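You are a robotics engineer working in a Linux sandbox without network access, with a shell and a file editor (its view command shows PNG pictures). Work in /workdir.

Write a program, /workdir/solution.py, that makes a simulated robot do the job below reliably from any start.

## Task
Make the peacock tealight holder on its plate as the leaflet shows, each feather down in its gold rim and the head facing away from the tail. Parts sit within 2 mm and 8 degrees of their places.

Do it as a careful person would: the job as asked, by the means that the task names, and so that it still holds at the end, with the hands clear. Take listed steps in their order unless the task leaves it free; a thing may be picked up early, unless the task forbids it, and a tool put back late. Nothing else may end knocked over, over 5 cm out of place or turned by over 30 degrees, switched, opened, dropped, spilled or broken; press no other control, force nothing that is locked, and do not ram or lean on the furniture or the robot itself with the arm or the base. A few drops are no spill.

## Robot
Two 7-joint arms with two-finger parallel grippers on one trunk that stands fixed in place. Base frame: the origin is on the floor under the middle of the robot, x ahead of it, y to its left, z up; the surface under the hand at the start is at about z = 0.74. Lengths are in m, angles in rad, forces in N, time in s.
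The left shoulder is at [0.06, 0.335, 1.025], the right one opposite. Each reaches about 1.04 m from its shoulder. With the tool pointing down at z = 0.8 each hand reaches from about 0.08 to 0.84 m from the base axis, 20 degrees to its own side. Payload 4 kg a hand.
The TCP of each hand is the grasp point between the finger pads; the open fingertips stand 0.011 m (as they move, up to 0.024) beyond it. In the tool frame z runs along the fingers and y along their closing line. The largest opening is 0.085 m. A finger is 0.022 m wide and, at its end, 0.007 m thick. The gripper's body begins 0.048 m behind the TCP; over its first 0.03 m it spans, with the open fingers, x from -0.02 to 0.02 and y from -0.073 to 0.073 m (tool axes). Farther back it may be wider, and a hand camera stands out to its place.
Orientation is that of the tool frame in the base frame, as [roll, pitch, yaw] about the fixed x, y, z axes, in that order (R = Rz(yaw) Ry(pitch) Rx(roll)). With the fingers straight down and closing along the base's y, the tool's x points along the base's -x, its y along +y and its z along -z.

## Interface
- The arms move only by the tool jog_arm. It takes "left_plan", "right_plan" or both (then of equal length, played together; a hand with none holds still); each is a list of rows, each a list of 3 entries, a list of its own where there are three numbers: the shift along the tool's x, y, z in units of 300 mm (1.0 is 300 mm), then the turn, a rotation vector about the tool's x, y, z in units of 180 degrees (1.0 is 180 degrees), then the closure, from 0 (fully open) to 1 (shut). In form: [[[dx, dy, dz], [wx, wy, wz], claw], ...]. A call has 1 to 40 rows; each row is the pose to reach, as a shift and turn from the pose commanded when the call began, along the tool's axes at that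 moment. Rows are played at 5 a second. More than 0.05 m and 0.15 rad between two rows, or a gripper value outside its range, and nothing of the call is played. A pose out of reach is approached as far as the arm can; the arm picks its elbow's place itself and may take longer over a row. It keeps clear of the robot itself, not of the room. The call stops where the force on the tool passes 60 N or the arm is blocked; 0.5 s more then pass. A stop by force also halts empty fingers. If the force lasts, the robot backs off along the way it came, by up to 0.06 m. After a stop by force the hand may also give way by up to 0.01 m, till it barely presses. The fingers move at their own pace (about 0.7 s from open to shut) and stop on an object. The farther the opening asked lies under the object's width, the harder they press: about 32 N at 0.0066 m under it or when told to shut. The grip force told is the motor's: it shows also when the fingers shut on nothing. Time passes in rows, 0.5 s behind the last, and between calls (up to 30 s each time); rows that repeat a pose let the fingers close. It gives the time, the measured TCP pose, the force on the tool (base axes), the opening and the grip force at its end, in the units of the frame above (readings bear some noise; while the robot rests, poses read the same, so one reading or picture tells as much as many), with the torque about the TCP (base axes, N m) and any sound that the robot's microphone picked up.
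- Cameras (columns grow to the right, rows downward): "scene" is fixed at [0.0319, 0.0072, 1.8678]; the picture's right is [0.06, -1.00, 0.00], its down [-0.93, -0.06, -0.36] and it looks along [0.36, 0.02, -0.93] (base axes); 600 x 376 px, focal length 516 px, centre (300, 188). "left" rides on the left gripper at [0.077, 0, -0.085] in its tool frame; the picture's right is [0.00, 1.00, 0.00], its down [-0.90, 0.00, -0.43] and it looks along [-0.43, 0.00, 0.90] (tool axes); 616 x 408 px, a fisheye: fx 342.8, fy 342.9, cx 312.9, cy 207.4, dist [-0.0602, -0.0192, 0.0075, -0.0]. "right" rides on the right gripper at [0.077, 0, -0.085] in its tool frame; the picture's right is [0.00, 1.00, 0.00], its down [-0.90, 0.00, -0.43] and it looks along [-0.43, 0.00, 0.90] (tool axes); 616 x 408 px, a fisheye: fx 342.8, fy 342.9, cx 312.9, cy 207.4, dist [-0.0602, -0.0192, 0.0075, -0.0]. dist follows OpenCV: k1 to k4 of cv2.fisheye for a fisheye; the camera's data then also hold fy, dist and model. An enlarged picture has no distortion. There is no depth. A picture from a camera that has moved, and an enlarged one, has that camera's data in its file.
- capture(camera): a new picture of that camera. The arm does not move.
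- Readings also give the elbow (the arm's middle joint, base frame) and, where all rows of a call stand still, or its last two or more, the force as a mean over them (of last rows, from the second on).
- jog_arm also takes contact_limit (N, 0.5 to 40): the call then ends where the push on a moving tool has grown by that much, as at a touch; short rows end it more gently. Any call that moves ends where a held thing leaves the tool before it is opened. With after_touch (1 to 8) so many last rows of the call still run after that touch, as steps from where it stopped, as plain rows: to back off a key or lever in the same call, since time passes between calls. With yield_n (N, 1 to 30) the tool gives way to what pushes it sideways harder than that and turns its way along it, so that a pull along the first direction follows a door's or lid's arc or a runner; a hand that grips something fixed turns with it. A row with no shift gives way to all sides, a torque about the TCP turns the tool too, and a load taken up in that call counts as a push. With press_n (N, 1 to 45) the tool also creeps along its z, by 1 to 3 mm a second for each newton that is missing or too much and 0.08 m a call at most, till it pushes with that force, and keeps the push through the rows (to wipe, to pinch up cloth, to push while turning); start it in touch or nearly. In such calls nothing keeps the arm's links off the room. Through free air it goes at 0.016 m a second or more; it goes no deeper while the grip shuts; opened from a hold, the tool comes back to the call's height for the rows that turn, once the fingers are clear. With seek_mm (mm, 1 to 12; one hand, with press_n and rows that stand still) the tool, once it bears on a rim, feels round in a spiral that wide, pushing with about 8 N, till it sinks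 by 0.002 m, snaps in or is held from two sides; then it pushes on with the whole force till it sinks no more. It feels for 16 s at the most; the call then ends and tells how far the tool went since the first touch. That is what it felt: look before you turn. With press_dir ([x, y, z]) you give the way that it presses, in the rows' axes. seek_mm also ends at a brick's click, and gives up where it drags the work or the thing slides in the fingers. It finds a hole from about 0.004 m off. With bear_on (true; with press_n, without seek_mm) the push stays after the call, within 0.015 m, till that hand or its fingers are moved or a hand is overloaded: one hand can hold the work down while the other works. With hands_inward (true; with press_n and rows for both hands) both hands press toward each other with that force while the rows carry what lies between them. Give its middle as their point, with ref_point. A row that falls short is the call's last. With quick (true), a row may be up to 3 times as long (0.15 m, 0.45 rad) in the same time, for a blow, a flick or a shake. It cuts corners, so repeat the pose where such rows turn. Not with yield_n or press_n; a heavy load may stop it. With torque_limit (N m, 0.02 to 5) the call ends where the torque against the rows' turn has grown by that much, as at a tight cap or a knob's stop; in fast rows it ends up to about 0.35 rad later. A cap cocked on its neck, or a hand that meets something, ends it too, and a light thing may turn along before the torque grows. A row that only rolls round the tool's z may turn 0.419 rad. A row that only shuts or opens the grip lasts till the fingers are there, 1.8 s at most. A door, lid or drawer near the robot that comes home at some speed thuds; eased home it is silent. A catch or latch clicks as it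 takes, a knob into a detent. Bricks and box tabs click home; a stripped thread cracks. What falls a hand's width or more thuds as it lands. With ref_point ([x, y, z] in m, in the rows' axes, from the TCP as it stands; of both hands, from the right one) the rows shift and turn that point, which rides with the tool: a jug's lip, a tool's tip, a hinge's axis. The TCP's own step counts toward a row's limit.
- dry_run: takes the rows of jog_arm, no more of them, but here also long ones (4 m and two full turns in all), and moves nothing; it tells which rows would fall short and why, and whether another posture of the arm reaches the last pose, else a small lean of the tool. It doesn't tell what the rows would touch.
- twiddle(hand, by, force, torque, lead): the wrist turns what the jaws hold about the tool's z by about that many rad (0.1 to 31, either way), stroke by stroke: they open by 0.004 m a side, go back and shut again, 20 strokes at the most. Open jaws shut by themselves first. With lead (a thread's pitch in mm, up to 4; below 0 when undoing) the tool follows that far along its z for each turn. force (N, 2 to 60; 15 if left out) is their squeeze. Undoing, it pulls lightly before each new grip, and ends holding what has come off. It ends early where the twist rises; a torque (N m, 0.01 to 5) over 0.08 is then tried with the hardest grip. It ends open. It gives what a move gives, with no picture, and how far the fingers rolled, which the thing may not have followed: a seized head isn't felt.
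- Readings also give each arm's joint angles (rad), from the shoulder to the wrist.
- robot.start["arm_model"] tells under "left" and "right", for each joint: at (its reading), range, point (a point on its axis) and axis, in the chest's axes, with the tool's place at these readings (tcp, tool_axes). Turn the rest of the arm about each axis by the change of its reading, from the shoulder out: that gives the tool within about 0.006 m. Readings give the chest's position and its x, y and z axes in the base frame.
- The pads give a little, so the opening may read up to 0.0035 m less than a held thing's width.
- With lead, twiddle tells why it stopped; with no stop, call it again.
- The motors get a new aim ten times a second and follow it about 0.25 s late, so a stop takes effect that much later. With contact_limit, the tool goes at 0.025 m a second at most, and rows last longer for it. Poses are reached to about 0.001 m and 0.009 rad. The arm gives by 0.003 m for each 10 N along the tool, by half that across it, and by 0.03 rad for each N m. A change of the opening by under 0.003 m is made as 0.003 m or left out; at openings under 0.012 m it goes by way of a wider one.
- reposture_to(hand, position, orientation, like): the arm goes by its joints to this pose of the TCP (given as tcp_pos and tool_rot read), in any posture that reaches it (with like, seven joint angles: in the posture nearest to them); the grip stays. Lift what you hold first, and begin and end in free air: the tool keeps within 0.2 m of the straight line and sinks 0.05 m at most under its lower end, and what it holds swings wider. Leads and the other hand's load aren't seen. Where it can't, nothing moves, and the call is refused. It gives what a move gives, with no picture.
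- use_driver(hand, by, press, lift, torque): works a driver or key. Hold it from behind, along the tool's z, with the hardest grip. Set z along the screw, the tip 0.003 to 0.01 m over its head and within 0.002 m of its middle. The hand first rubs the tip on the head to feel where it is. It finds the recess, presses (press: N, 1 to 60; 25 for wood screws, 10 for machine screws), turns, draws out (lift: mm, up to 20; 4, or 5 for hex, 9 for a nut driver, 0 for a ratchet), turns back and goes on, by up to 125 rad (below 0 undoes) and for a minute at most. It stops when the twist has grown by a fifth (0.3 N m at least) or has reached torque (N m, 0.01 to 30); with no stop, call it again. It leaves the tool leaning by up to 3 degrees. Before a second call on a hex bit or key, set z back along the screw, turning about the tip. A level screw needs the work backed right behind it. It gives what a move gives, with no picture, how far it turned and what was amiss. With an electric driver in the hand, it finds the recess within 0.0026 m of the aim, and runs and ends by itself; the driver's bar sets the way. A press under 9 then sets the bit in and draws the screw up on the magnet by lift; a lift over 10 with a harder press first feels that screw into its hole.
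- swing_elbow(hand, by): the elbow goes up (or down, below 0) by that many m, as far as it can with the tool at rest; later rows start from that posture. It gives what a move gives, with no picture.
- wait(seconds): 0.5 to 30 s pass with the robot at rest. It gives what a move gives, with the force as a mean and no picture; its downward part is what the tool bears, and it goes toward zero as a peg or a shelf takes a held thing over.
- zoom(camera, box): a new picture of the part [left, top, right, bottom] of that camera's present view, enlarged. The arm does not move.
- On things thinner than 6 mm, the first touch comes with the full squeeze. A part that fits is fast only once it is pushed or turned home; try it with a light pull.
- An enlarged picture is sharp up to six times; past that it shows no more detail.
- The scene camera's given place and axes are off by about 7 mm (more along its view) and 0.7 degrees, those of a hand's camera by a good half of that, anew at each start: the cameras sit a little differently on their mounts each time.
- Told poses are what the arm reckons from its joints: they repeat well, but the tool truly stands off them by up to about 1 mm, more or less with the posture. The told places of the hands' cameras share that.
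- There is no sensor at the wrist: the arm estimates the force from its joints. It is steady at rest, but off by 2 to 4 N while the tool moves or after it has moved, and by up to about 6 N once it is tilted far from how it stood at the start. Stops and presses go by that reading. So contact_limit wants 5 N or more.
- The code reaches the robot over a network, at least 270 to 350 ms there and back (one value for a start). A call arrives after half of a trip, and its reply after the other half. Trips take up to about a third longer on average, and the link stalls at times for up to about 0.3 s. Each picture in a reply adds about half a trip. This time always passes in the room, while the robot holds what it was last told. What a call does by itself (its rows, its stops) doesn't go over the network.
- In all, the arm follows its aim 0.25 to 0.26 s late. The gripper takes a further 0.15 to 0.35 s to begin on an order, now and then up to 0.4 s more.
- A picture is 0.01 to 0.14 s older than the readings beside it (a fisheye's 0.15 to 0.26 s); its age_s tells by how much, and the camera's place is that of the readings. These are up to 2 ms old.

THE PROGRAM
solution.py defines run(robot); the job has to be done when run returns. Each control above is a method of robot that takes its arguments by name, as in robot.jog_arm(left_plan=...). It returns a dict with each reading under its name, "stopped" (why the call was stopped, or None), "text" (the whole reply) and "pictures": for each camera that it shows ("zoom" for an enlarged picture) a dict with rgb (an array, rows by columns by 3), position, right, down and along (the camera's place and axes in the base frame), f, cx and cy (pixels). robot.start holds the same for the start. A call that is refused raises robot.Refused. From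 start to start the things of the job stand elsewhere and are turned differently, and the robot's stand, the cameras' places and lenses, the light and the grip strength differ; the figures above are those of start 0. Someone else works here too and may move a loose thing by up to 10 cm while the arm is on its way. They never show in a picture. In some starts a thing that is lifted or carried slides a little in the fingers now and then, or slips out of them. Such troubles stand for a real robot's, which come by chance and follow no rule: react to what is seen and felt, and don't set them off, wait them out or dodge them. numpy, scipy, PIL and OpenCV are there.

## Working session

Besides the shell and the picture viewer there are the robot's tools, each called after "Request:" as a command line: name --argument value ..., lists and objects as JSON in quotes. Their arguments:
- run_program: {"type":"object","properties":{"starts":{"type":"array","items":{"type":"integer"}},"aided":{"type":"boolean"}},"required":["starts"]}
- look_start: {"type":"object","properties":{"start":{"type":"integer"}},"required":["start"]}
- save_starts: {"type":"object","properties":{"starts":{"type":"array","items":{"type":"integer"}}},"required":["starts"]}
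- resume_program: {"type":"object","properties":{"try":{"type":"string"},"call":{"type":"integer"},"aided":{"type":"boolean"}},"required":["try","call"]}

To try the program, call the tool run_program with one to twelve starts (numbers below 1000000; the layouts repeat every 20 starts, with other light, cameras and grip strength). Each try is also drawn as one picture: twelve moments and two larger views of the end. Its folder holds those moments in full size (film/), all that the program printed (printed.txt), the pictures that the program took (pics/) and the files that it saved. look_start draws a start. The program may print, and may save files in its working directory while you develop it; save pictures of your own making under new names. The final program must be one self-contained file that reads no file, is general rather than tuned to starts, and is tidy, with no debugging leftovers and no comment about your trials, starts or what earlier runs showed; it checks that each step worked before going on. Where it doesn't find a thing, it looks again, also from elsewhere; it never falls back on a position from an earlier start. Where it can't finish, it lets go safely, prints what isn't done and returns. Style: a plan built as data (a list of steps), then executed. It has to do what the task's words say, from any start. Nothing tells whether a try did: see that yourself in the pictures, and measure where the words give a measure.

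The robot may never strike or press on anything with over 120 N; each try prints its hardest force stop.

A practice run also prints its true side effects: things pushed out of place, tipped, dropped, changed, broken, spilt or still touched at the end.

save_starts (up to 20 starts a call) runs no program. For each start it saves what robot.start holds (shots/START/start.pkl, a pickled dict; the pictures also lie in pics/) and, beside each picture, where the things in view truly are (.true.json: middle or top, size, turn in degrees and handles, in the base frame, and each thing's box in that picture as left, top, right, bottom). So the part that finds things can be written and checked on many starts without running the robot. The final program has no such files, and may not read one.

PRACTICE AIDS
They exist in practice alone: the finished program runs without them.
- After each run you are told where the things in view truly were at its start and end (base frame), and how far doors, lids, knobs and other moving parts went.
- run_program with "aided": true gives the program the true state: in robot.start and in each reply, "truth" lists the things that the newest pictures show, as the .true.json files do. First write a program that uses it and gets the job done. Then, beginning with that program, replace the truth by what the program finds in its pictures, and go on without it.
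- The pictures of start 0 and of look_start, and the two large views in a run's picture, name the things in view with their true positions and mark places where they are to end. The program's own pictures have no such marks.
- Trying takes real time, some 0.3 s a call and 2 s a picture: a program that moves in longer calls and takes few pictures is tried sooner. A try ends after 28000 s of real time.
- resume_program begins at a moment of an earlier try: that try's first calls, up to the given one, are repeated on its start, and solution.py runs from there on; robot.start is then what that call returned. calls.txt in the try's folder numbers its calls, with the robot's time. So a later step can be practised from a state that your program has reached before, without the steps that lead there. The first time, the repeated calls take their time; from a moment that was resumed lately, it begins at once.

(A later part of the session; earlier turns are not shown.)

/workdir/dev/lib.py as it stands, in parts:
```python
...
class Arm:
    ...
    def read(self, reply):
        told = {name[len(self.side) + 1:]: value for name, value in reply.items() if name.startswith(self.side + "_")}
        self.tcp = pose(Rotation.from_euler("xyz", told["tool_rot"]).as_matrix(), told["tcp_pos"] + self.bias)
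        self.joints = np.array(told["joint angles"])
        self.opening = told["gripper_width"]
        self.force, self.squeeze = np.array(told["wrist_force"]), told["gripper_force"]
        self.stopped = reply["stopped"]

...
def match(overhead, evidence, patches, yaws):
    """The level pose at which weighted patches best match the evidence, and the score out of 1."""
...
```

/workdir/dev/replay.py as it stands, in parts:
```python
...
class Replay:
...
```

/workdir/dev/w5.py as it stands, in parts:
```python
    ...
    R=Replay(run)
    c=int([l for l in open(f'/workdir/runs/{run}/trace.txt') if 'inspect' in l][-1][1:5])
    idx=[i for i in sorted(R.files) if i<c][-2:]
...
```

Request:
run_program --starts '[157,163,164,167]' --aided true

```text
start 157: the program ran to its end; ended at 1414 s after 772 calls; force stops 0; side effects: none; picture: runs/035_start157/film.png
truly, at the start (base frame, m): peacock plate middle [0.463, -0.125, 0.772], turned -90.0 degrees; purple silk bangle middle [0.306, -0.33, 0.756], turned -7.0 degrees; gold silk bangle middle [0.325, -0.449, 0.756], turned -87.0 degrees; purple silk bangle middle [0.445, -0.415, 0.756], turned -90.0 degrees; candle cup middle [0.424, -0.34, 0.761], turned -34.0 degrees; tealight middle [0.545, -0.315, 0.759], turned -90.0 degrees; peacock head middle [0.496, -0.498, 0.78], turned 75.0 degrees; large teal feather middle [0.635, 0.128, 0.746], turned -42.0 degrees; large blue feather middle [0.578, 0.096, 0.757], turned 89.0 degrees; large teal feather middle [0.43, 0.192, 0.757], turned 172.0 degrees; large blue feather middle [0.552, 0.227, 0.755], turned 90.0 degrees; large teal feather middle [0.427, 0.269, 0.746], turned 0.0 degrees; large blue feather middle [0.33, 0.22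, 0.757], turned -34.0 degrees; large teal feather middle [0.59, 0.196, 0.757], turned 86.0 degrees; small green feather middle [0.453, 0.031, 0.757], turned -80.0 degrees; small green feather middle [0.329, 0.023, 0.757], turned -174.0 degrees
truly, at the end (base frame, m): peacock plate middle [0.39, -0.117, 0.772], turned -174.0 degrees; purple silk bangle middle [0.428, -0.038, 0.768], turned -115.0 degrees; gold silk bangle middle [0.325, -0.449, 0.756], turned -87.0 degrees; purple silk bangle middle [0.389, -0.1, 0.768], turned -156.0 degrees; candle cup middle [0.425, -0.34, 0.761], turned -34.0 degrees; tealight middle [0.545, -0.315, 0.759], turned -90.0 degrees; peacock head middle [0.496, -0.498, 0.78], turned 75.0 degrees; large teal feather middle [0.635, 0.128, 0.746], turned -42.0 degrees; large blue feather middle [0.584, 0.097, 0.757], turned 91.0 degrees; large teal feather middle [0.428, 0.192, 0.757], turned 172.0 degrees; large blue feather middle [0.551, 0.228, 0.754], turned 88.0 degrees; large teal feather middle [0.427, 0.269, 0.746], turned 0.0 degrees; large blue feather middle [0.33, 0.22, 0.757], turned -34.0 degrees; large teal feather middle [0.59, 0.196, 0.757], turned 86.0 degrees; small green feather middle [0.356, -0.152, 0.769], turned -122.0 degrees; small green feather middle [0.33, -0.121, 0.769], turned -160.0 degrees
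purple bangle number 1 on the post: the purple bangle slipped out of the fingers
purple bangle number 1 on the post: the purple bangle slipped out of the fingers
purple bangle number 1 on the post: the purple bangle slipped out of the fingers
purple bangle number 1 on the post: the purple bangle slipped out of the fingers
purple bangle number 1 on the post: the purple bangle slipped out of the fingers
purple bangle number 1 on the post: the purple bangle has moved in the fingers
purple bangle number 1 on the post: the purple bangle has moved in the fingers
purple bangle number 1 on the post: the purple bangle has moved in the fingers
purple bangle number 1 on the post: the purple bangle is no longer where it was
purple bangle number 1 on the post: the fingers did not close on the purple bangle
purple bangle number 1 on the post: the fingers did not close on the purple bangle
purple bangle number 1 on the post: the plate was lost from sight
purple bangle number 1 on the post: the purple bangle has moved in the fingers
Not done: purple bangle number 1 on the post; gold bangle number 2 on the post; purple bangle number 3 on the post
calls 772 sim 1414 cpu 113 real 1157

start 163: the program ran to its end; ended at 1390 s after 659 calls; force stops 0; side effects: none; picture: runs/035_start163/film.png
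truly, at the start (base frame, m): peacock plate middle [0.513, -0.075, 0.772], turned -90.0 degrees; purple silk bangle middle [0.382, -0.299, 0.756], turned 28.0 degrees; gold silk bangle middle [0.374, -0.408, 0.756], turned 33.0 degrees; purple silk bangle middle [0.495, -0.365, 0.756], turned -90.0 degrees; candle cup middle [0.48, -0.282, 0.761], turned -123.0 degrees; tealight middle [0.652, -0.355, 0.755], turned -32.0 degrees; peacock head middle [0.546, -0.459, 0.78], turned 104.0 degrees; large teal feather middle [0.617, 0.123, 0.757], turned 0.0 degrees; large blue feather middle [0.553, 0.166, 0.757], turned -79.0 degrees; large teal feather middle [0.376, 0.3, 0.746], turned -51.0 degrees; large blue feather middle [0.376, -0.1, 0.757], turned 87.0 degrees; large teal feather middle [0.586, 0.311, 0.746], turned -13.0 degrees; large blue feather middle [0.505, 0.319, 0.746], turned 134.0 degrees; large teal feather middle [0.352, 0.146, 0.757], turned 48.0 degrees; small green feather middle [0.322, 0.019, 0.746], turned -102.0 degrees; small green feather middle [0.415, 0.169, 0.757], turned -107.0 degrees
truly, at the end (base frame, m): peacock plate middle [0.495, -0.074, 0.772], turned -86.0 degrees; purple silk bangle middle [0.478, -0.076, 0.768], turned -27.0 degrees; gold silk bangle middle [0.478, -0.076, 0.778], turned 80.0 degrees; purple silk bangle middle [0.477, -0.075, 0.788], turned -95.0 degrees; candle cup middle [0.48, -0.282, 0.761], turned -123.0 degrees; tealight middle [0.652, -0.355, 0.755], turned -32.0 degrees; peacock head middle [0.546, -0.459, 0.78], turned 104.0 degrees; large teal feather middle [0.617, 0.123, 0.757], turned 0.0 degrees; large blue feather middle [0.553, 0.166, 0.757], turned -79.0 degrees; large teal feather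 middle [0.376, 0.3, 0.746], turned -51.0 degrees; large blue feather middle [0.376, -0.1, 0.757], turned 87.0 degrees; large teal feather middle [0.586, 0.311, 0.746], turned -13.0 degrees; large blue feather middle [0.505, 0.319, 0.746], turned 134.0 degrees; large teal feather middle [0.352, 0.146, 0.757], turned 48.0 degrees; small green feather middle [0.488, -0.014, 0.769], turned 79.0 degrees; small green feather middle [0.496, -0.135, 0.769], turned -70.0 degrees
purple bangle number 1 on the post: the purple bangle slipped out of the fingers
purple bangle number 1 on the post: the purple bangle slipped out of the fingers
purple bangle number 1 on the post: the purple bangle slipped out of the fingers
purple bangle number 1 on the post: the purple bangle is no longer where it was
purple bangle number 1 on the post: the purple bangle is no longer where it was
purple bangle number 1 on the post: the purple bangle slipped out of the fingers
purple bangle number 1 on the post: the purple bangle slipped out of the fingers
purple bangle number 1 on the post: the purple bangle is no longer where it was
purple bangle number 1 on the post: the purple bangle is no longer where it was
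purple bangle number 1 on the post: the purple bangle is no longer where it was
purple bangle number 1 on the post: the purple bangle is no longer where it was
purple bangle number 1 on the post: the right arm was stopped on its way: stopped (right hand): the held thing left the tool; the commanded pose is now the measured one
purple bangle number 1 on the post: the purple bangle is no longer where it was
purple bangle number 1 on the post: the purple bangle has moved in the fingers
gold bangle number 2 on the post: the gold bangle slipped out of the fingers
gold bangle number 2 on the post: the gold bangle slipped out of the fingers
gold bangle number 2 on the post: the gold bangle has moved in the fingers
purple bangle number 3 on the post: the purple bangle slipped out of the fingers
purple bangle number 3 on the post: the purple bangle slipped out of the fingers
The peacock tealight holder is finished.
calls 659 sim 1389 cpu 118 real 1010

start 164: the program ran to its end; ended at 1151 s after 563 calls; force stops 0; side effects: none; picture: runs/035_start164/film.png
truly, at the start (base frame, m): peacock plate middle [0.463, -0.075, 0.772], turned -90.0 degrees; purple silk bangle middle [0.293, -0.157, 0.754], turned -177.0 degrees; gold silk bangle middle [0.296, -0.061, 0.756], turned -180.0 degrees; purple silk bangle middle [0.438, -0.471, 0.745], turned 114.0 degrees; candle cup middle [0.434, -0.286, 0.761], turned 87.0 degrees; tealight middle [0.525, -0.284, 0.759], turned -126.0 degrees; peacock head middle [0.537, -0.441, 0.78], turned -135.0 degrees; large teal feather middle [0.668, 0.169, 0.746], turned 137.0 degrees; large blue feather middle [0.544, 0.165, 0.757], turned 12.0 degrees; large teal feather middle [0.355, 0.289, 0.749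], turned 168.0 degrees; large blue feather middle [0.454, 0.08, 0.757], turned 16.0 degrees; large teal feather middle [0.483, 0.288, 0.75], turned -43.0 degrees; large blue feather middle [0.404, 0.267, 0.757], turned 169.0 degrees; large teal feather middle [0.31, 0.082, 0.757], turned 3.0 degrees; small green feather middle [0.285, 0.196, 0.746], turned 53.0 degrees; small green feather middle [0.332, 0.166, 0.757], turned 19.0 degrees
truly, at the end (base frame, m): peacock plate middle [0.465, -0.073, 0.772], turned -90.0 degrees; purple silk bangle middle [0.447, -0.072, 0.768], turned -165.0 degrees; gold silk bangle middle [0.447, -0.072, 0.778], turned 168.0 degrees; purple silk bangle middle [0.447, -0.073, 0.788], turned 118.0 degrees; candle cup middle [0.434, -0.286, 0.761], turned 87.0 degrees; tealight middle [0.525, -0.284, 0.759], turned -126.0 degrees; peacock head middle [0.537, -0.441, 0.78], turned -135.0 degrees; large teal feather middle [0.668, 0.169, 0.746], turned 137.0 degrees; large blue feather middle [0.544, 0.165, 0.757], turned 12.0 degrees; large teal feather middle [0.355, 0.289, 0.749], turned 168.0 degrees; large blue feather middle [0.454, 0.08, 0.757], turned 16.0 degrees; large teal feather middle [0.483, 0.288, 0.75], turned -42.0 degrees; large blue feather middle [0.404, 0.267, 0.757], turned 169.0 degrees; large teal feather middle [0.31, 0.082, 0.757], turned 3.0 degrees; small green feather middle [0.496, -0.034, 0.769], turned 39.0 degrees; small green feather middle [0.496, -0.111, 0.769], turned -37.0 degrees
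purple bangle number 1 on the post: the purple bangle slipped out of the fingers
purple bangle number 1 on the post: the purple bangle is no longer where it was
purple bangle number 1 on the post: the purple bangle is no longer where it was
purple bangle number 1 on the post: the purple bangle slipped out of the fingers
purple bangle number 1 on the post: the purple bangle has moved in the fingers
gold bangle number 2 on the post: the gold bangle slipped out of the fingers
gold bangle number 2 on the post: the gold bangle slipped out of the fingers
purple bangle number 3 on the post: the purple bangle slipped out of the fingers
purple bangle number 3 on the post: the purple bangle slipped out of the fingers
The peacock tealight holder is finished.
calls 563 sim 1151 cpu 84 real 821

start 167: the program ran to its end; ended at 1127 s after 561 calls; force stops 0; side effects: none; picture: runs/035_start167/film.png
truly, at the start (base frame, m): peacock plate middle [0.513, -0.025, 0.772], turned -90.0 degrees; purple silk bangle middle [0.357, -0.02, 0.756], turned 89.0 degrees; gold silk bangle middle [0.379, -0.374, 0.756], turned 48.0 degrees; purple silk bangle middle [0.53, -0.294, 0.756], turned 5.0 degrees; candle cup middle [0.359, -0.234, 0.761], turned 101.0 degrees; tealight middle [0.627, -0.223, 0.759], turned -38.0 degrees; peacock head middle [0.574, -0.388, 0.78], turned 14.0 degrees; large teal feather middle [0.577, 0.141, 0.757], turned -161.0 degrees; large blue feather middle [0.638, 0.157, 0.757], turned -99.0 degrees; large teal feather middle [0.512, 0.317, 0.757], turned -65.0 degrees; large blue feather middle [0.338, 0.061, 0.752], turned -34.0 degrees; large teal feather middle [0.578, 0.319, 0.757], turned 155.0 degrees; large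 blue feather middle [0.441, 0.252, 0.757], turned -153.0 degrees; large teal feather middle [0.332, 0.115, 0.757], turned -179.0 degrees; small green feather middle [0.403, 0.143, 0.757], turned -10.0 degrees; small green feather middle [0.491, 0.213, 0.757], turned 20.0 degrees
truly, at the end (base frame, m): peacock plate middle [0.51, -0.033, 0.772], turned -84.0 degrees; purple silk bangle middle [0.493, -0.036, 0.768], turned 93.0 degrees; gold silk bangle middle [0.492, -0.035, 0.778], turned 32.0 degrees; purple silk bangle middle [0.492, -0.035, 0.788], turned 25.0 degrees; candle cup middle [0.359, -0.234, 0.761], turned 101.0 degrees; tealight middle [0.627, -0.223, 0.759], turned -38.0 degrees; peacock head middle [0.574, -0.388, 0.78], turned 14.0 degrees; large teal feather middle [0.577, 0.141, 0.757], turned -161.0 degrees; large blue feather middle [0.638, 0.157, 0.757], turned -99.0 degrees; large teal feather middle [0.512, 0.317, 0.757], turned -66.0 degrees; large blue feather middle [0.338, 0.061, 0.752], turned -36.0 degrees; large teal feather middle [0.578, 0.319, 0.757], turned 155.0 degrees; large blue feather middle [0.441, 0.252, 0.757], turned -153.0 degrees; large teal feather middle [0.332, 0.115, 0.757], turned -179.0 degrees; small green feather middle [0.545, -0.067, 0.769], turned -30.0 degrees; small green feather middle [0.553, -0.028, 0.769], turned 6.0 degrees
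purple bangle number 1 on the post: the purple bangle slipped out of the fingers
purple bangle number 1 on the post: the purple bangle slipped out of the fingers
gold bangle number 2 on the post: the gold bangle slipped out of the fingers
gold bangle number 2 on the post: the gold bangle slipped out of the fingers
gold bangle number 2 on the post: the gold bangle slipped out of the fingers
gold bangle number 2 on the post: the gold bangle has moved in the fingers
purple bangle number 3 on the post: the purple bangle slipped out of the fingers
purple bangle number 3 on the post: the purple bangle is no longer where it was
purple bangle number 3 on the post: the purple bangle slipped out of the fingers
purple bangle number 3 on the post: the purple bangle has moved in the fingers
The peacock tealight holder is finished.
calls 561 sim 1127 cpu 89 real 822
```

```bash
cd /workdir/dev; cat > w10.py <<'EOF'
import sys,re
from replay import *
np.set_printoptions(precision=0,suppress=True,linewidth=200)
for run in sys.argv[1:]:
    L=Replay(run).log; print('==',run)
    def tr(i,word):
        ts=L[i][2].get('truth') or []; ts=ts['things'] if isinstance(ts,dict) else ts
        return [t for t in ts if word in t['name']]
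    def state(i):
        while isinstance(L[i][2],str) or not tr(i,'plate'): i-=1
        p=tr(i,'plate')[0]; a=np.radians(p['yaw']+90); post=np.array(p['centre'])-0.0175*np.array([np.cos(a),np.sin(a),0])
        bs=[b for b in tr(i,'bangle') if np.linalg.norm((b['centre']-post)[:2])<0.09 and (b['tilt']>3 or np.linalg.norm((b['centre']-post)[:2])>0.004)]
        return f"post {post[:2]*1e3} {p['yaw']:.0f} "+' '.join(f"off{np.linalg.norm((b['centre']-post)[:2])*1e3:.0f} z{b['centre'][2]*1e3:.0f} t{b['tilt']}" for b in bs)
    lines=open(f'/workdir/runs/{run}/trace.txt').read().split('\n'); on=False
    for l in lines:
        if 'DROP' in l: on=True
        if not on or not l.startswith('['): continue
        c=int(l[1:5]); b=l[14:]
        if re.match('DROP|choose_grasp (l|r)|pick|nudge|attempt TROUBLE',b) and 'pick TROUBLE' not in b:
            b=re.sub(r'\s+',' ',b); b=re.sub(r'choose_grasp|purple |gold |bangle |number |on the post|attempt |the ','',b)
            print(c,b[:78],'|',state(min(c,len(L))-1))
EOF
python w10.py 035_start157 035_start163 | cut -c1-150
```

```text
== 035_start157
248 DROP 1  1 308 | post [ 446. -125.] -90 
251 TROUBLE slipped out of fingers | post [ 446. -125.] -90 off6 z790 t35
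256  left seat w62 gap4.0 lean0 cost-1.5 [ 0. 0. 18.3 180. 0. -60. ] tool [ 447.2  | post [ 446. -125.] -90 off6 z790 t35
265 pick opening 54.1 F 8.3 load [ 0.9 0.1 20.7 -180. 0. -60. ]  | post [ 443. -121.] -95 off4 z838 t31
267 TROUBLE slipped out of fingers | post [ 443. -119.] -95 off65 z776 t170
284  left seat w62 gap4.0 lean0 cost-2.4 [ 0. 0. 18.3 -180. 0. -105. ] tool [ 471. | post [ 443. -119.] -95 off65 z776 t170
294 pick opening 54.4 F 3.0 load [ -0. -0.2 18.4 -180. 0. -105. ]  | post [ 448. -120.] -93 off69 z816 t167
296 DROP 1  14 354 | post [ 448. -120.] -93 off10 z843 t172
299 TROUBLE slipped out of fingers | post [ 448. -120.] -93 off16 z788 t136
304  right seat w62 gap4.0 lean0 cost-1.2 [ 0. 0. 18.3 180. 0. 120. ] tool [ 470.5 | post [ 448. -120.] -93 off16 z788 t136
317 TROUBLE slipped out of fingers | post [ 447. -120.] -93 off13 z788 t133
322  right seat w62 gap4.0 lean0 cost-1.1 [ 0. 0. 18.3 180. 0. 135. ] tool [ 465.3 | post [ 447. -120.] -93 off13 z788 t133
332 TROUBLE slipped out of fingers | post [ 446. -119.] -93 off73 z768 t0
347  right seat w62 gap4.0 lean0 cost-1.8 [ 0. 0. 21.3 180. 0. -150. ] tool [ 445. | post [ 446. -119.] -93 off73 z768 t0
356 pick opening 54.4 F 3.2 load [ -0.1 -0.1 22.4 180. -0. -150. ]  | post [ 446. -119.] -93 off73 z768 t0
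391 nudge [ 445.6 -119.3 784.1 -17.5 -13. 1.3] s0.93 n2  | post [ 446. -119.] -93 off74 z768 t0
397  left move w62 gap4.0 lean0 cost-1.8 [ 0. 0. 21.3 180. 0. -60. ] tool [391.2 - | post [ 446. -119.] -93 off74 z768 t0
402  left seat w62 gap4.0 lean0 cost-1.8 [ 0. 0. 21.3 180. 0. -60. ] tool [ 446.6  | post [ 446. -119.] -93 off74 z768 t0
411 pick opening 58.9 F 22.9 load [ -0.2 0.3 21.6 180. 0. -60. ]  | post [ 446. -119.] -92 off73 z822 t2
465  left seat w62 gap4.0 lean0 cost-2.5 [ 0. 0. 18.3 -180. 0. -90. ] tool [447.4  | post [447.  80.] -91 off73 z778 t3
474 pick opening 57.6 F 21.3 load [ -0. -0.1 20.4 -180. 0. -90. ]  | post [447.  81.] -91 off73 z847 t3
477 TROUBLE has moved in fingers | post [ 446. -118.] -91 off73 z834 t5
525  left seat w62 gap4.0 lean0 cost-2.7 [ 0. 0. 18.3 -180. 0. -90. ] tool [ 347.8 | post [348.  30.] -90 off73 z768 t0
534 pick opening 57.9 F 24.9 load [ -0. -0.3 20.3 -180. 0. -90. ]  | post [348.  31.] -89 off73 z838 t1
537 TROUBLE has moved in fingers | post [ 446. -117.] -89 off73 z838 t1
580  left seat w62 gap4.0 lean0 cost-2.5 [ 0. 0. 18.3 -180. 0. -90. ] tool [ 487.1 | post [488.  70.] -87 off73 z772 t4 off1 z774 t4
589 pick opening 57.6 F 21.5 load [ -0. -1. 20.5 -180. 0. -90. ]  | post [488.  71.] -87 off72 z843 t3 off1 z844 t4
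592 TROUBLE has moved in fingers | post [ 446. -118.] -87 off73 z836 t4
625  left seat w62 gap4.0 lean0 cost-2.5 [ 0. 0. 18.3 -180. 0. -90. ] tool [ 345.9 | post [ 346. -260.] -87 off72 z769 t7 off1 z778 t7
629 TROUBLE is no longer where it was | post [ 346. -260.] -87 off72 z769 t7 off1 z778 t7
643  left seat w62 gap4.0 lean0 cost-2.5 [ 0. 0. 18.3 180. 0. 0. ] tool [ 285.9 -2 | post [ 346. -260.] -87 off72 z769 t7 off1 z778 t7
650 TROUBLE fingers did not close on bangle | post [ 346. -260.] -87 off72 z769 t7 off2 z778 t7
668  left seat w62 gap4.0 lean0 cost-2.5 [ 0. 0. 18.3 180. 0. -15. ] tool [ 287.1  | post [ 346. -260.] -87 off72 z769 t7 off2 z778 t7
674 TROUBLE fingers did not close on bangle | post [ 346. -260.] -87 off72 z769 t7 off2 z778 t7
681  left seat w62 gap4.0 lean0 cost-2.5 [ 0. 0. 18.3 180. 0. 0. ] tool [ 346.6 -2 | post [ 346. -260.] -87 off72 z769 t7 off2 z778 t7
690 pick opening 59.2 F 31.7 load [ -0. 0. 19.3 180. 0. 0. ]  | post [ 347. -260.] -87 off72 z840 t6 off0 z849 t7
702 TROUBLE plate was lost from sight | post [435. 121.] -173 off73 z991 t8
750  left seat w62 gap4.0 lean0 cost-2.6 [ 0. 0. 18.3 -180. 0. -120. ] tool [ 488. | post [ 488. -140.] -174 off73 z768 t0
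759 pick opening 58.2 F 22.8 load [ -0. -0.1 20.5 -180. 0. -120. ]  | post [ 488. -140.] -174 off73 z837 t1
762 TROUBLE has moved in fingers | post [492.  65.] -173 off74 z841 t3
== 035_start163
237 DROP 1  21 285 | post [496. -75.] -90 off19 z837 t2
240 TROUBLE slipped out of fingers | post [496. -75.] -90 off20 z787 t45
245  right seat w62 gap4.0 lean0 cost-1.2 [ 0. 0. 18.3 180. 0. 120. ] tool [ 501.4 | post [496. -75.] -90 off20 z787 t45
254 pick opening 54.3 F 2.7 load [ -0.1 0.1 19.2 180. 0. 120. ]  | post [494. -75.] -90 off19 z824 t50
258 DROP 1  8 240 | post [494. -75.] -90 off6 z845 t5
261 TROUBLE slipped out of fingers | post [494. -75.] -90 off13 z788 t45
266  left seat w62 gap4.0 lean0 cost-1.2 [ 0. 0. 18.3 180. 0. 180. ] tool [ 472. - | post [494. -75.] -90 off13 z788 t45
278 TROUBLE slipped out of fingers | post [490. -72.] -90 off13 z788 t47
283  left seat w62 gap4.0 lean0 cost-1.1 [ 0. 0. 18.3 -180. 0. -165. ] tool [ 470. | post [490. -72.] -90 off13 z788 t47
287 TROUBLE is no longer where it was | post [490. -72.] -90 off13 z788 t47
294  right seat w62 gap4.0 lean0 cost-1.4 [ 0. 0. 18.3 180. 0. 15. ] tool [ 489.4  | post [490. -72.] -90 off13 z788 t47
300 TROUBLE is no longer where it was | post [490. -72.] -90 off13 z788 t47
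306  left seat w62 gap4.0 lean10 cost-0.2 [ 2.2 0.6 18.1 -180. -10. -165. ] tool [ | post [490. -72.] -90 off13 z788 t47
318 TROUBLE slipped out of fingers | post [484. -71.] -87 off15 z788 t46
323  right seat w62 gap4.0 lean0 cost-1.2 [ 0. 0. 18.3 180. 0. 60. ] tool [ 474.9  | post [484. -71.] -87 off15 z788 t46
335 TROUBLE slipped out of fingers | post [480. -76.] -86 off12 z788 t48
340  right seat w62 gap4.0 lean0 cost-1.1 [ 0. 0. 18.3 180. 0. -45. ] tool [ 489.  | post [480. -76.] -86 off12 z788 t48
344 TROUBLE is no longer where it was | post [480. -76.] -86 off12 z788 t48
350  right seat w62 gap4.0 lean0 cost-1.1 [ 0. 0. 18.3 180. 0. -75. ] tool [489.3  | post [480. -76.] -86 off12 z788 t48
354 TROUBLE is no longer where it was | post [480. -76.] -86 off12 z788 t48
361  right seat w62 gap4.0 lean10 cost-0.2 [ 0. 2.3 18.1 180. -10. -90. ] tool [48 | post [480. -76.] -86 off12 z788 t48
366 TROUBLE is no longer where it was | post [480. -76.] -86 off12 z788 t48
372  right seat w62 gap4.0 lean0 cost-0.9 [ 0. 0. 20.3 -180. 0. -90. ] tool [481.9 | post [480. -76.] -86 off12 z788 t48
376 TROUBLE is no longer where it was | post [480. -76.] -86 off12 z788 t48
382  right seat w62 gap4.0 lean10 cost-0.2 [ 0. 2.3 18.1 180. -10. -90. ] tool [48 | post [480. -76.] -86 off12 z788 t48
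391 pick opening 54.9 F 6.7 load [ 0. 2.5 19.4 180. -10. -90. ]  | post [477. -74.] -86 off15 z844 t50
394 TROUBLE right arm was stopped on its way: stopped (right hand): held thing lef | post [477. -74.] -86 off21 z787 t43
399  right seat w62 gap4.0 lean0 cost-1.2 [ 0. 0. 18.3 -180. 0. -90. ] tool [ 465. | post [477. -74.] -86 off21 z787 t43
403 TROUBLE is no longer where it was | post [477. -74.] -86 off21 z787 t43
414  right seat w62 gap4.0 lean10 cost-0.3 [ 0.6 2.2 18.1 -180. -10. -105. ] tool  | post [477. -74.] -86 off21 z787 t43
423 pick opening 54.9 F 2.4 load [ 0.8 2.9 19.6 -180. -10. -105. ]  | post [477. -74.] -86 off20 z821 t47
428 TROUBLE has moved in fingers | post [477. -74.] -86 off1 z841 t4
440  right seat w62 gap4.0 lean0 cost-1.8 [ 0. 0. 21.3 -180. 0. -105. ] tool [ 467 | post [477. -74.] -86 
448 pick opening 54.9 F 2.8 load [ 0.2 0. 22.4 -180. 0. -105. ]  | post [477. -74.] -86 
466  right seat w62 gap4.0 lean0 cost-1.8 [ 0. 0. 21.3 -180. 0. 165. ] tool [ 373. | post [477. -74.] -86 
474 pick opening 54.3 F 2.5 load [ 0.1 -0.1 21.2 180. -0. 165. ]  | post [477. -74.] -86 
477 DROP 2  12 28 | post [477. -74.] -86 off13 z837 t0
480 TROUBLE slipped out of fingers | post [477. -74.] -86 off15 z788 t46
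485  left seat w62 gap4.0 lean0 cost-1.2 [ 0. 0. 18.3 -180. 0. -135. ] tool [ 494. | post [477. -74.] -86 off15 z788 t46
495 pick opening 54.1 F 2.4 load [ -0.5 -0.5 20.5 -180. 0. -135. ]  | post [478. -76.] -86 off14 z842 t44
498 DROP 2  21 199 | post [478. -76.] -86 off23 z829 t4
501 TROUBLE slipped out of fingers | post [478. -76.] -86 off25 z787 t41
511  left seat w62 gap4.0 lean0 cost-1.3 [ 0. 0. 18.3 180. 0. 15. ] tool [ 445.9 - | post [478. -76.] -86 off25 z787 t41
520 pick opening 54.3 F 1.7 load [ -0.1 -0. 18.9 180. 0. 15. ]  | post [478. -76.] -86 off22 z822 t47
525 TROUBLE has moved in fingers | post [478. -76.] -86 off2 z839 t6
537  left seat w62 gap4.0 lean0 cost-1.8 [ 0. 0. 21.3 180. 0. 30. ] tool [ 470.5 1 | post [478. -76.] -86 
545 pick opening 54.9 F 2.8 load [ 0. -0. 22.2 -180. -0. 30. ]  | post [478. -76.] -86 
565  right seat w62 gap4.0 lean0 cost-1.8 [ 0. 0. 21.3 180. 0. 90. ] tool [ 494.7  | post [478. -76.] -86 
573 pick opening 54.3 F 2.7 load [ 0.2 0.1 21.9 180. 0. 90. ]  | post [478. -76.] -86 
576 DROP 3  8 318 | post [478. -76.] -86 off6 z839 t0
579 TROUBLE slipped out of fingers | post [478. -76.] -86 off11 z793 t27
589 nudge [483. -84.7 788.8 20. 18.2 3.2] s0.71 n1  | post [478. -76.] -86 off16 z788 t45
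600  right seat w62 gap4.0 lean0 cost-1.2 [ 0. 0. 18.3 180. 0. -45. ] tool [499.5  | post [478. -76.] -86 off16 z788 t45
610 pick opening 54.1 F 2.4 load [ -0.1 0.1 20.5 180. 0. -45. ]  | post [477. -76.] -86 off16 z845 t47
613 DROP 3  15 155 | post [477. -76.] -86 off16 z847 t1
616 TROUBLE slipped out of fingers | post [477. -76.] -86 off17 z788 t46
626  right seat w62 gap4.0 lean0 cost-1.2 [ 0. 0. 18.3 -180. 0. 165. ] tool [ 452. | post [477. -76.] -86 off17 z788 t46
636 pick opening 54.3 F 2.7 load [ 0.3 -0.1 19.7 -180. 0. 165. ]  | post [478. -75.] -86 off16 z795 t47
```

```bash
cd /workdir; ls; wc -l src/*.py; cat build.sh; cat dev/drop.py
```

```text
build.sh
dev
ov.py
pics
runs
shots
solution.py
src
start0
    27 src/00_top.py
    93 src/10_geometry.py
   310 src/20_shapes.py
   188 src/30_view.py
   200 src/35_fit.py
   177 src/40_arm.py
   242 src/50_world.py
    92 src/55_route.py
   200 src/60_grasp.py
   123 src/65_examine.py
    37 src/70_plan.py
   569 src/80_builder.py
    36 src/90_run.py
  2294 total
#!/bin/bash
# build.sh [extra files]: lib.py is the clean program, solution.py the program plus extras
cd /workdir; cat src/*.py > dev/lib.py; cat dev/lib.py "$@" > solution.py


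# ---- development: lets parts fall near their seats
PLAN[:] = PLAN[:5] + PLAN[12:15]
_line_up = Builder.line_up
DROPPED = []
def line_up(self, arm, slot, height):
    if DROPPED.count(slot) < DROP_KINDS.get(slot.kind.name, 0):
        DROPPED.append(slot)
        rng = np.random.default_rng(int(abs(self.world.plate[0, 3]) * 1e7) + len(DROPPED))
        a, r = rng.uniform(0, 6.28), rng.uniform(0.0, 0.022)
        arm.glide(shift(r * np.cos(a), r * np.sin(a), rng.uniform(0.0, 0.02)) @ arm.aim)
        say('DROP', slot, round(r * 1000), round(a / DEG))
        closure = arm.closure
        arm.set_opening(arm.load.grasp.hold.width + 6 * MM, rest=3)
        arm.glide(raised(arm.aim, 0.03))
        arm.set_opening((1 - closure) * FULL_OPENING, rest=3)
        self.check_load(arm)
    return _line_up(self, arm, slot, height)
Builder.line_up = line_up
DROP_KINDS = {'gold bangle': 2, 'purple bangle': 2}
_search = Builder.search
SEARCHES = []
def search(self, kind):
    SEARCHES.append(kind); say('SEARCH', kind.name)
    if SEARCHES.count(kind) > 3: raise RuntimeError('lost ' + kind.name)
    return _search(self, kind)
Builder.search = search
```

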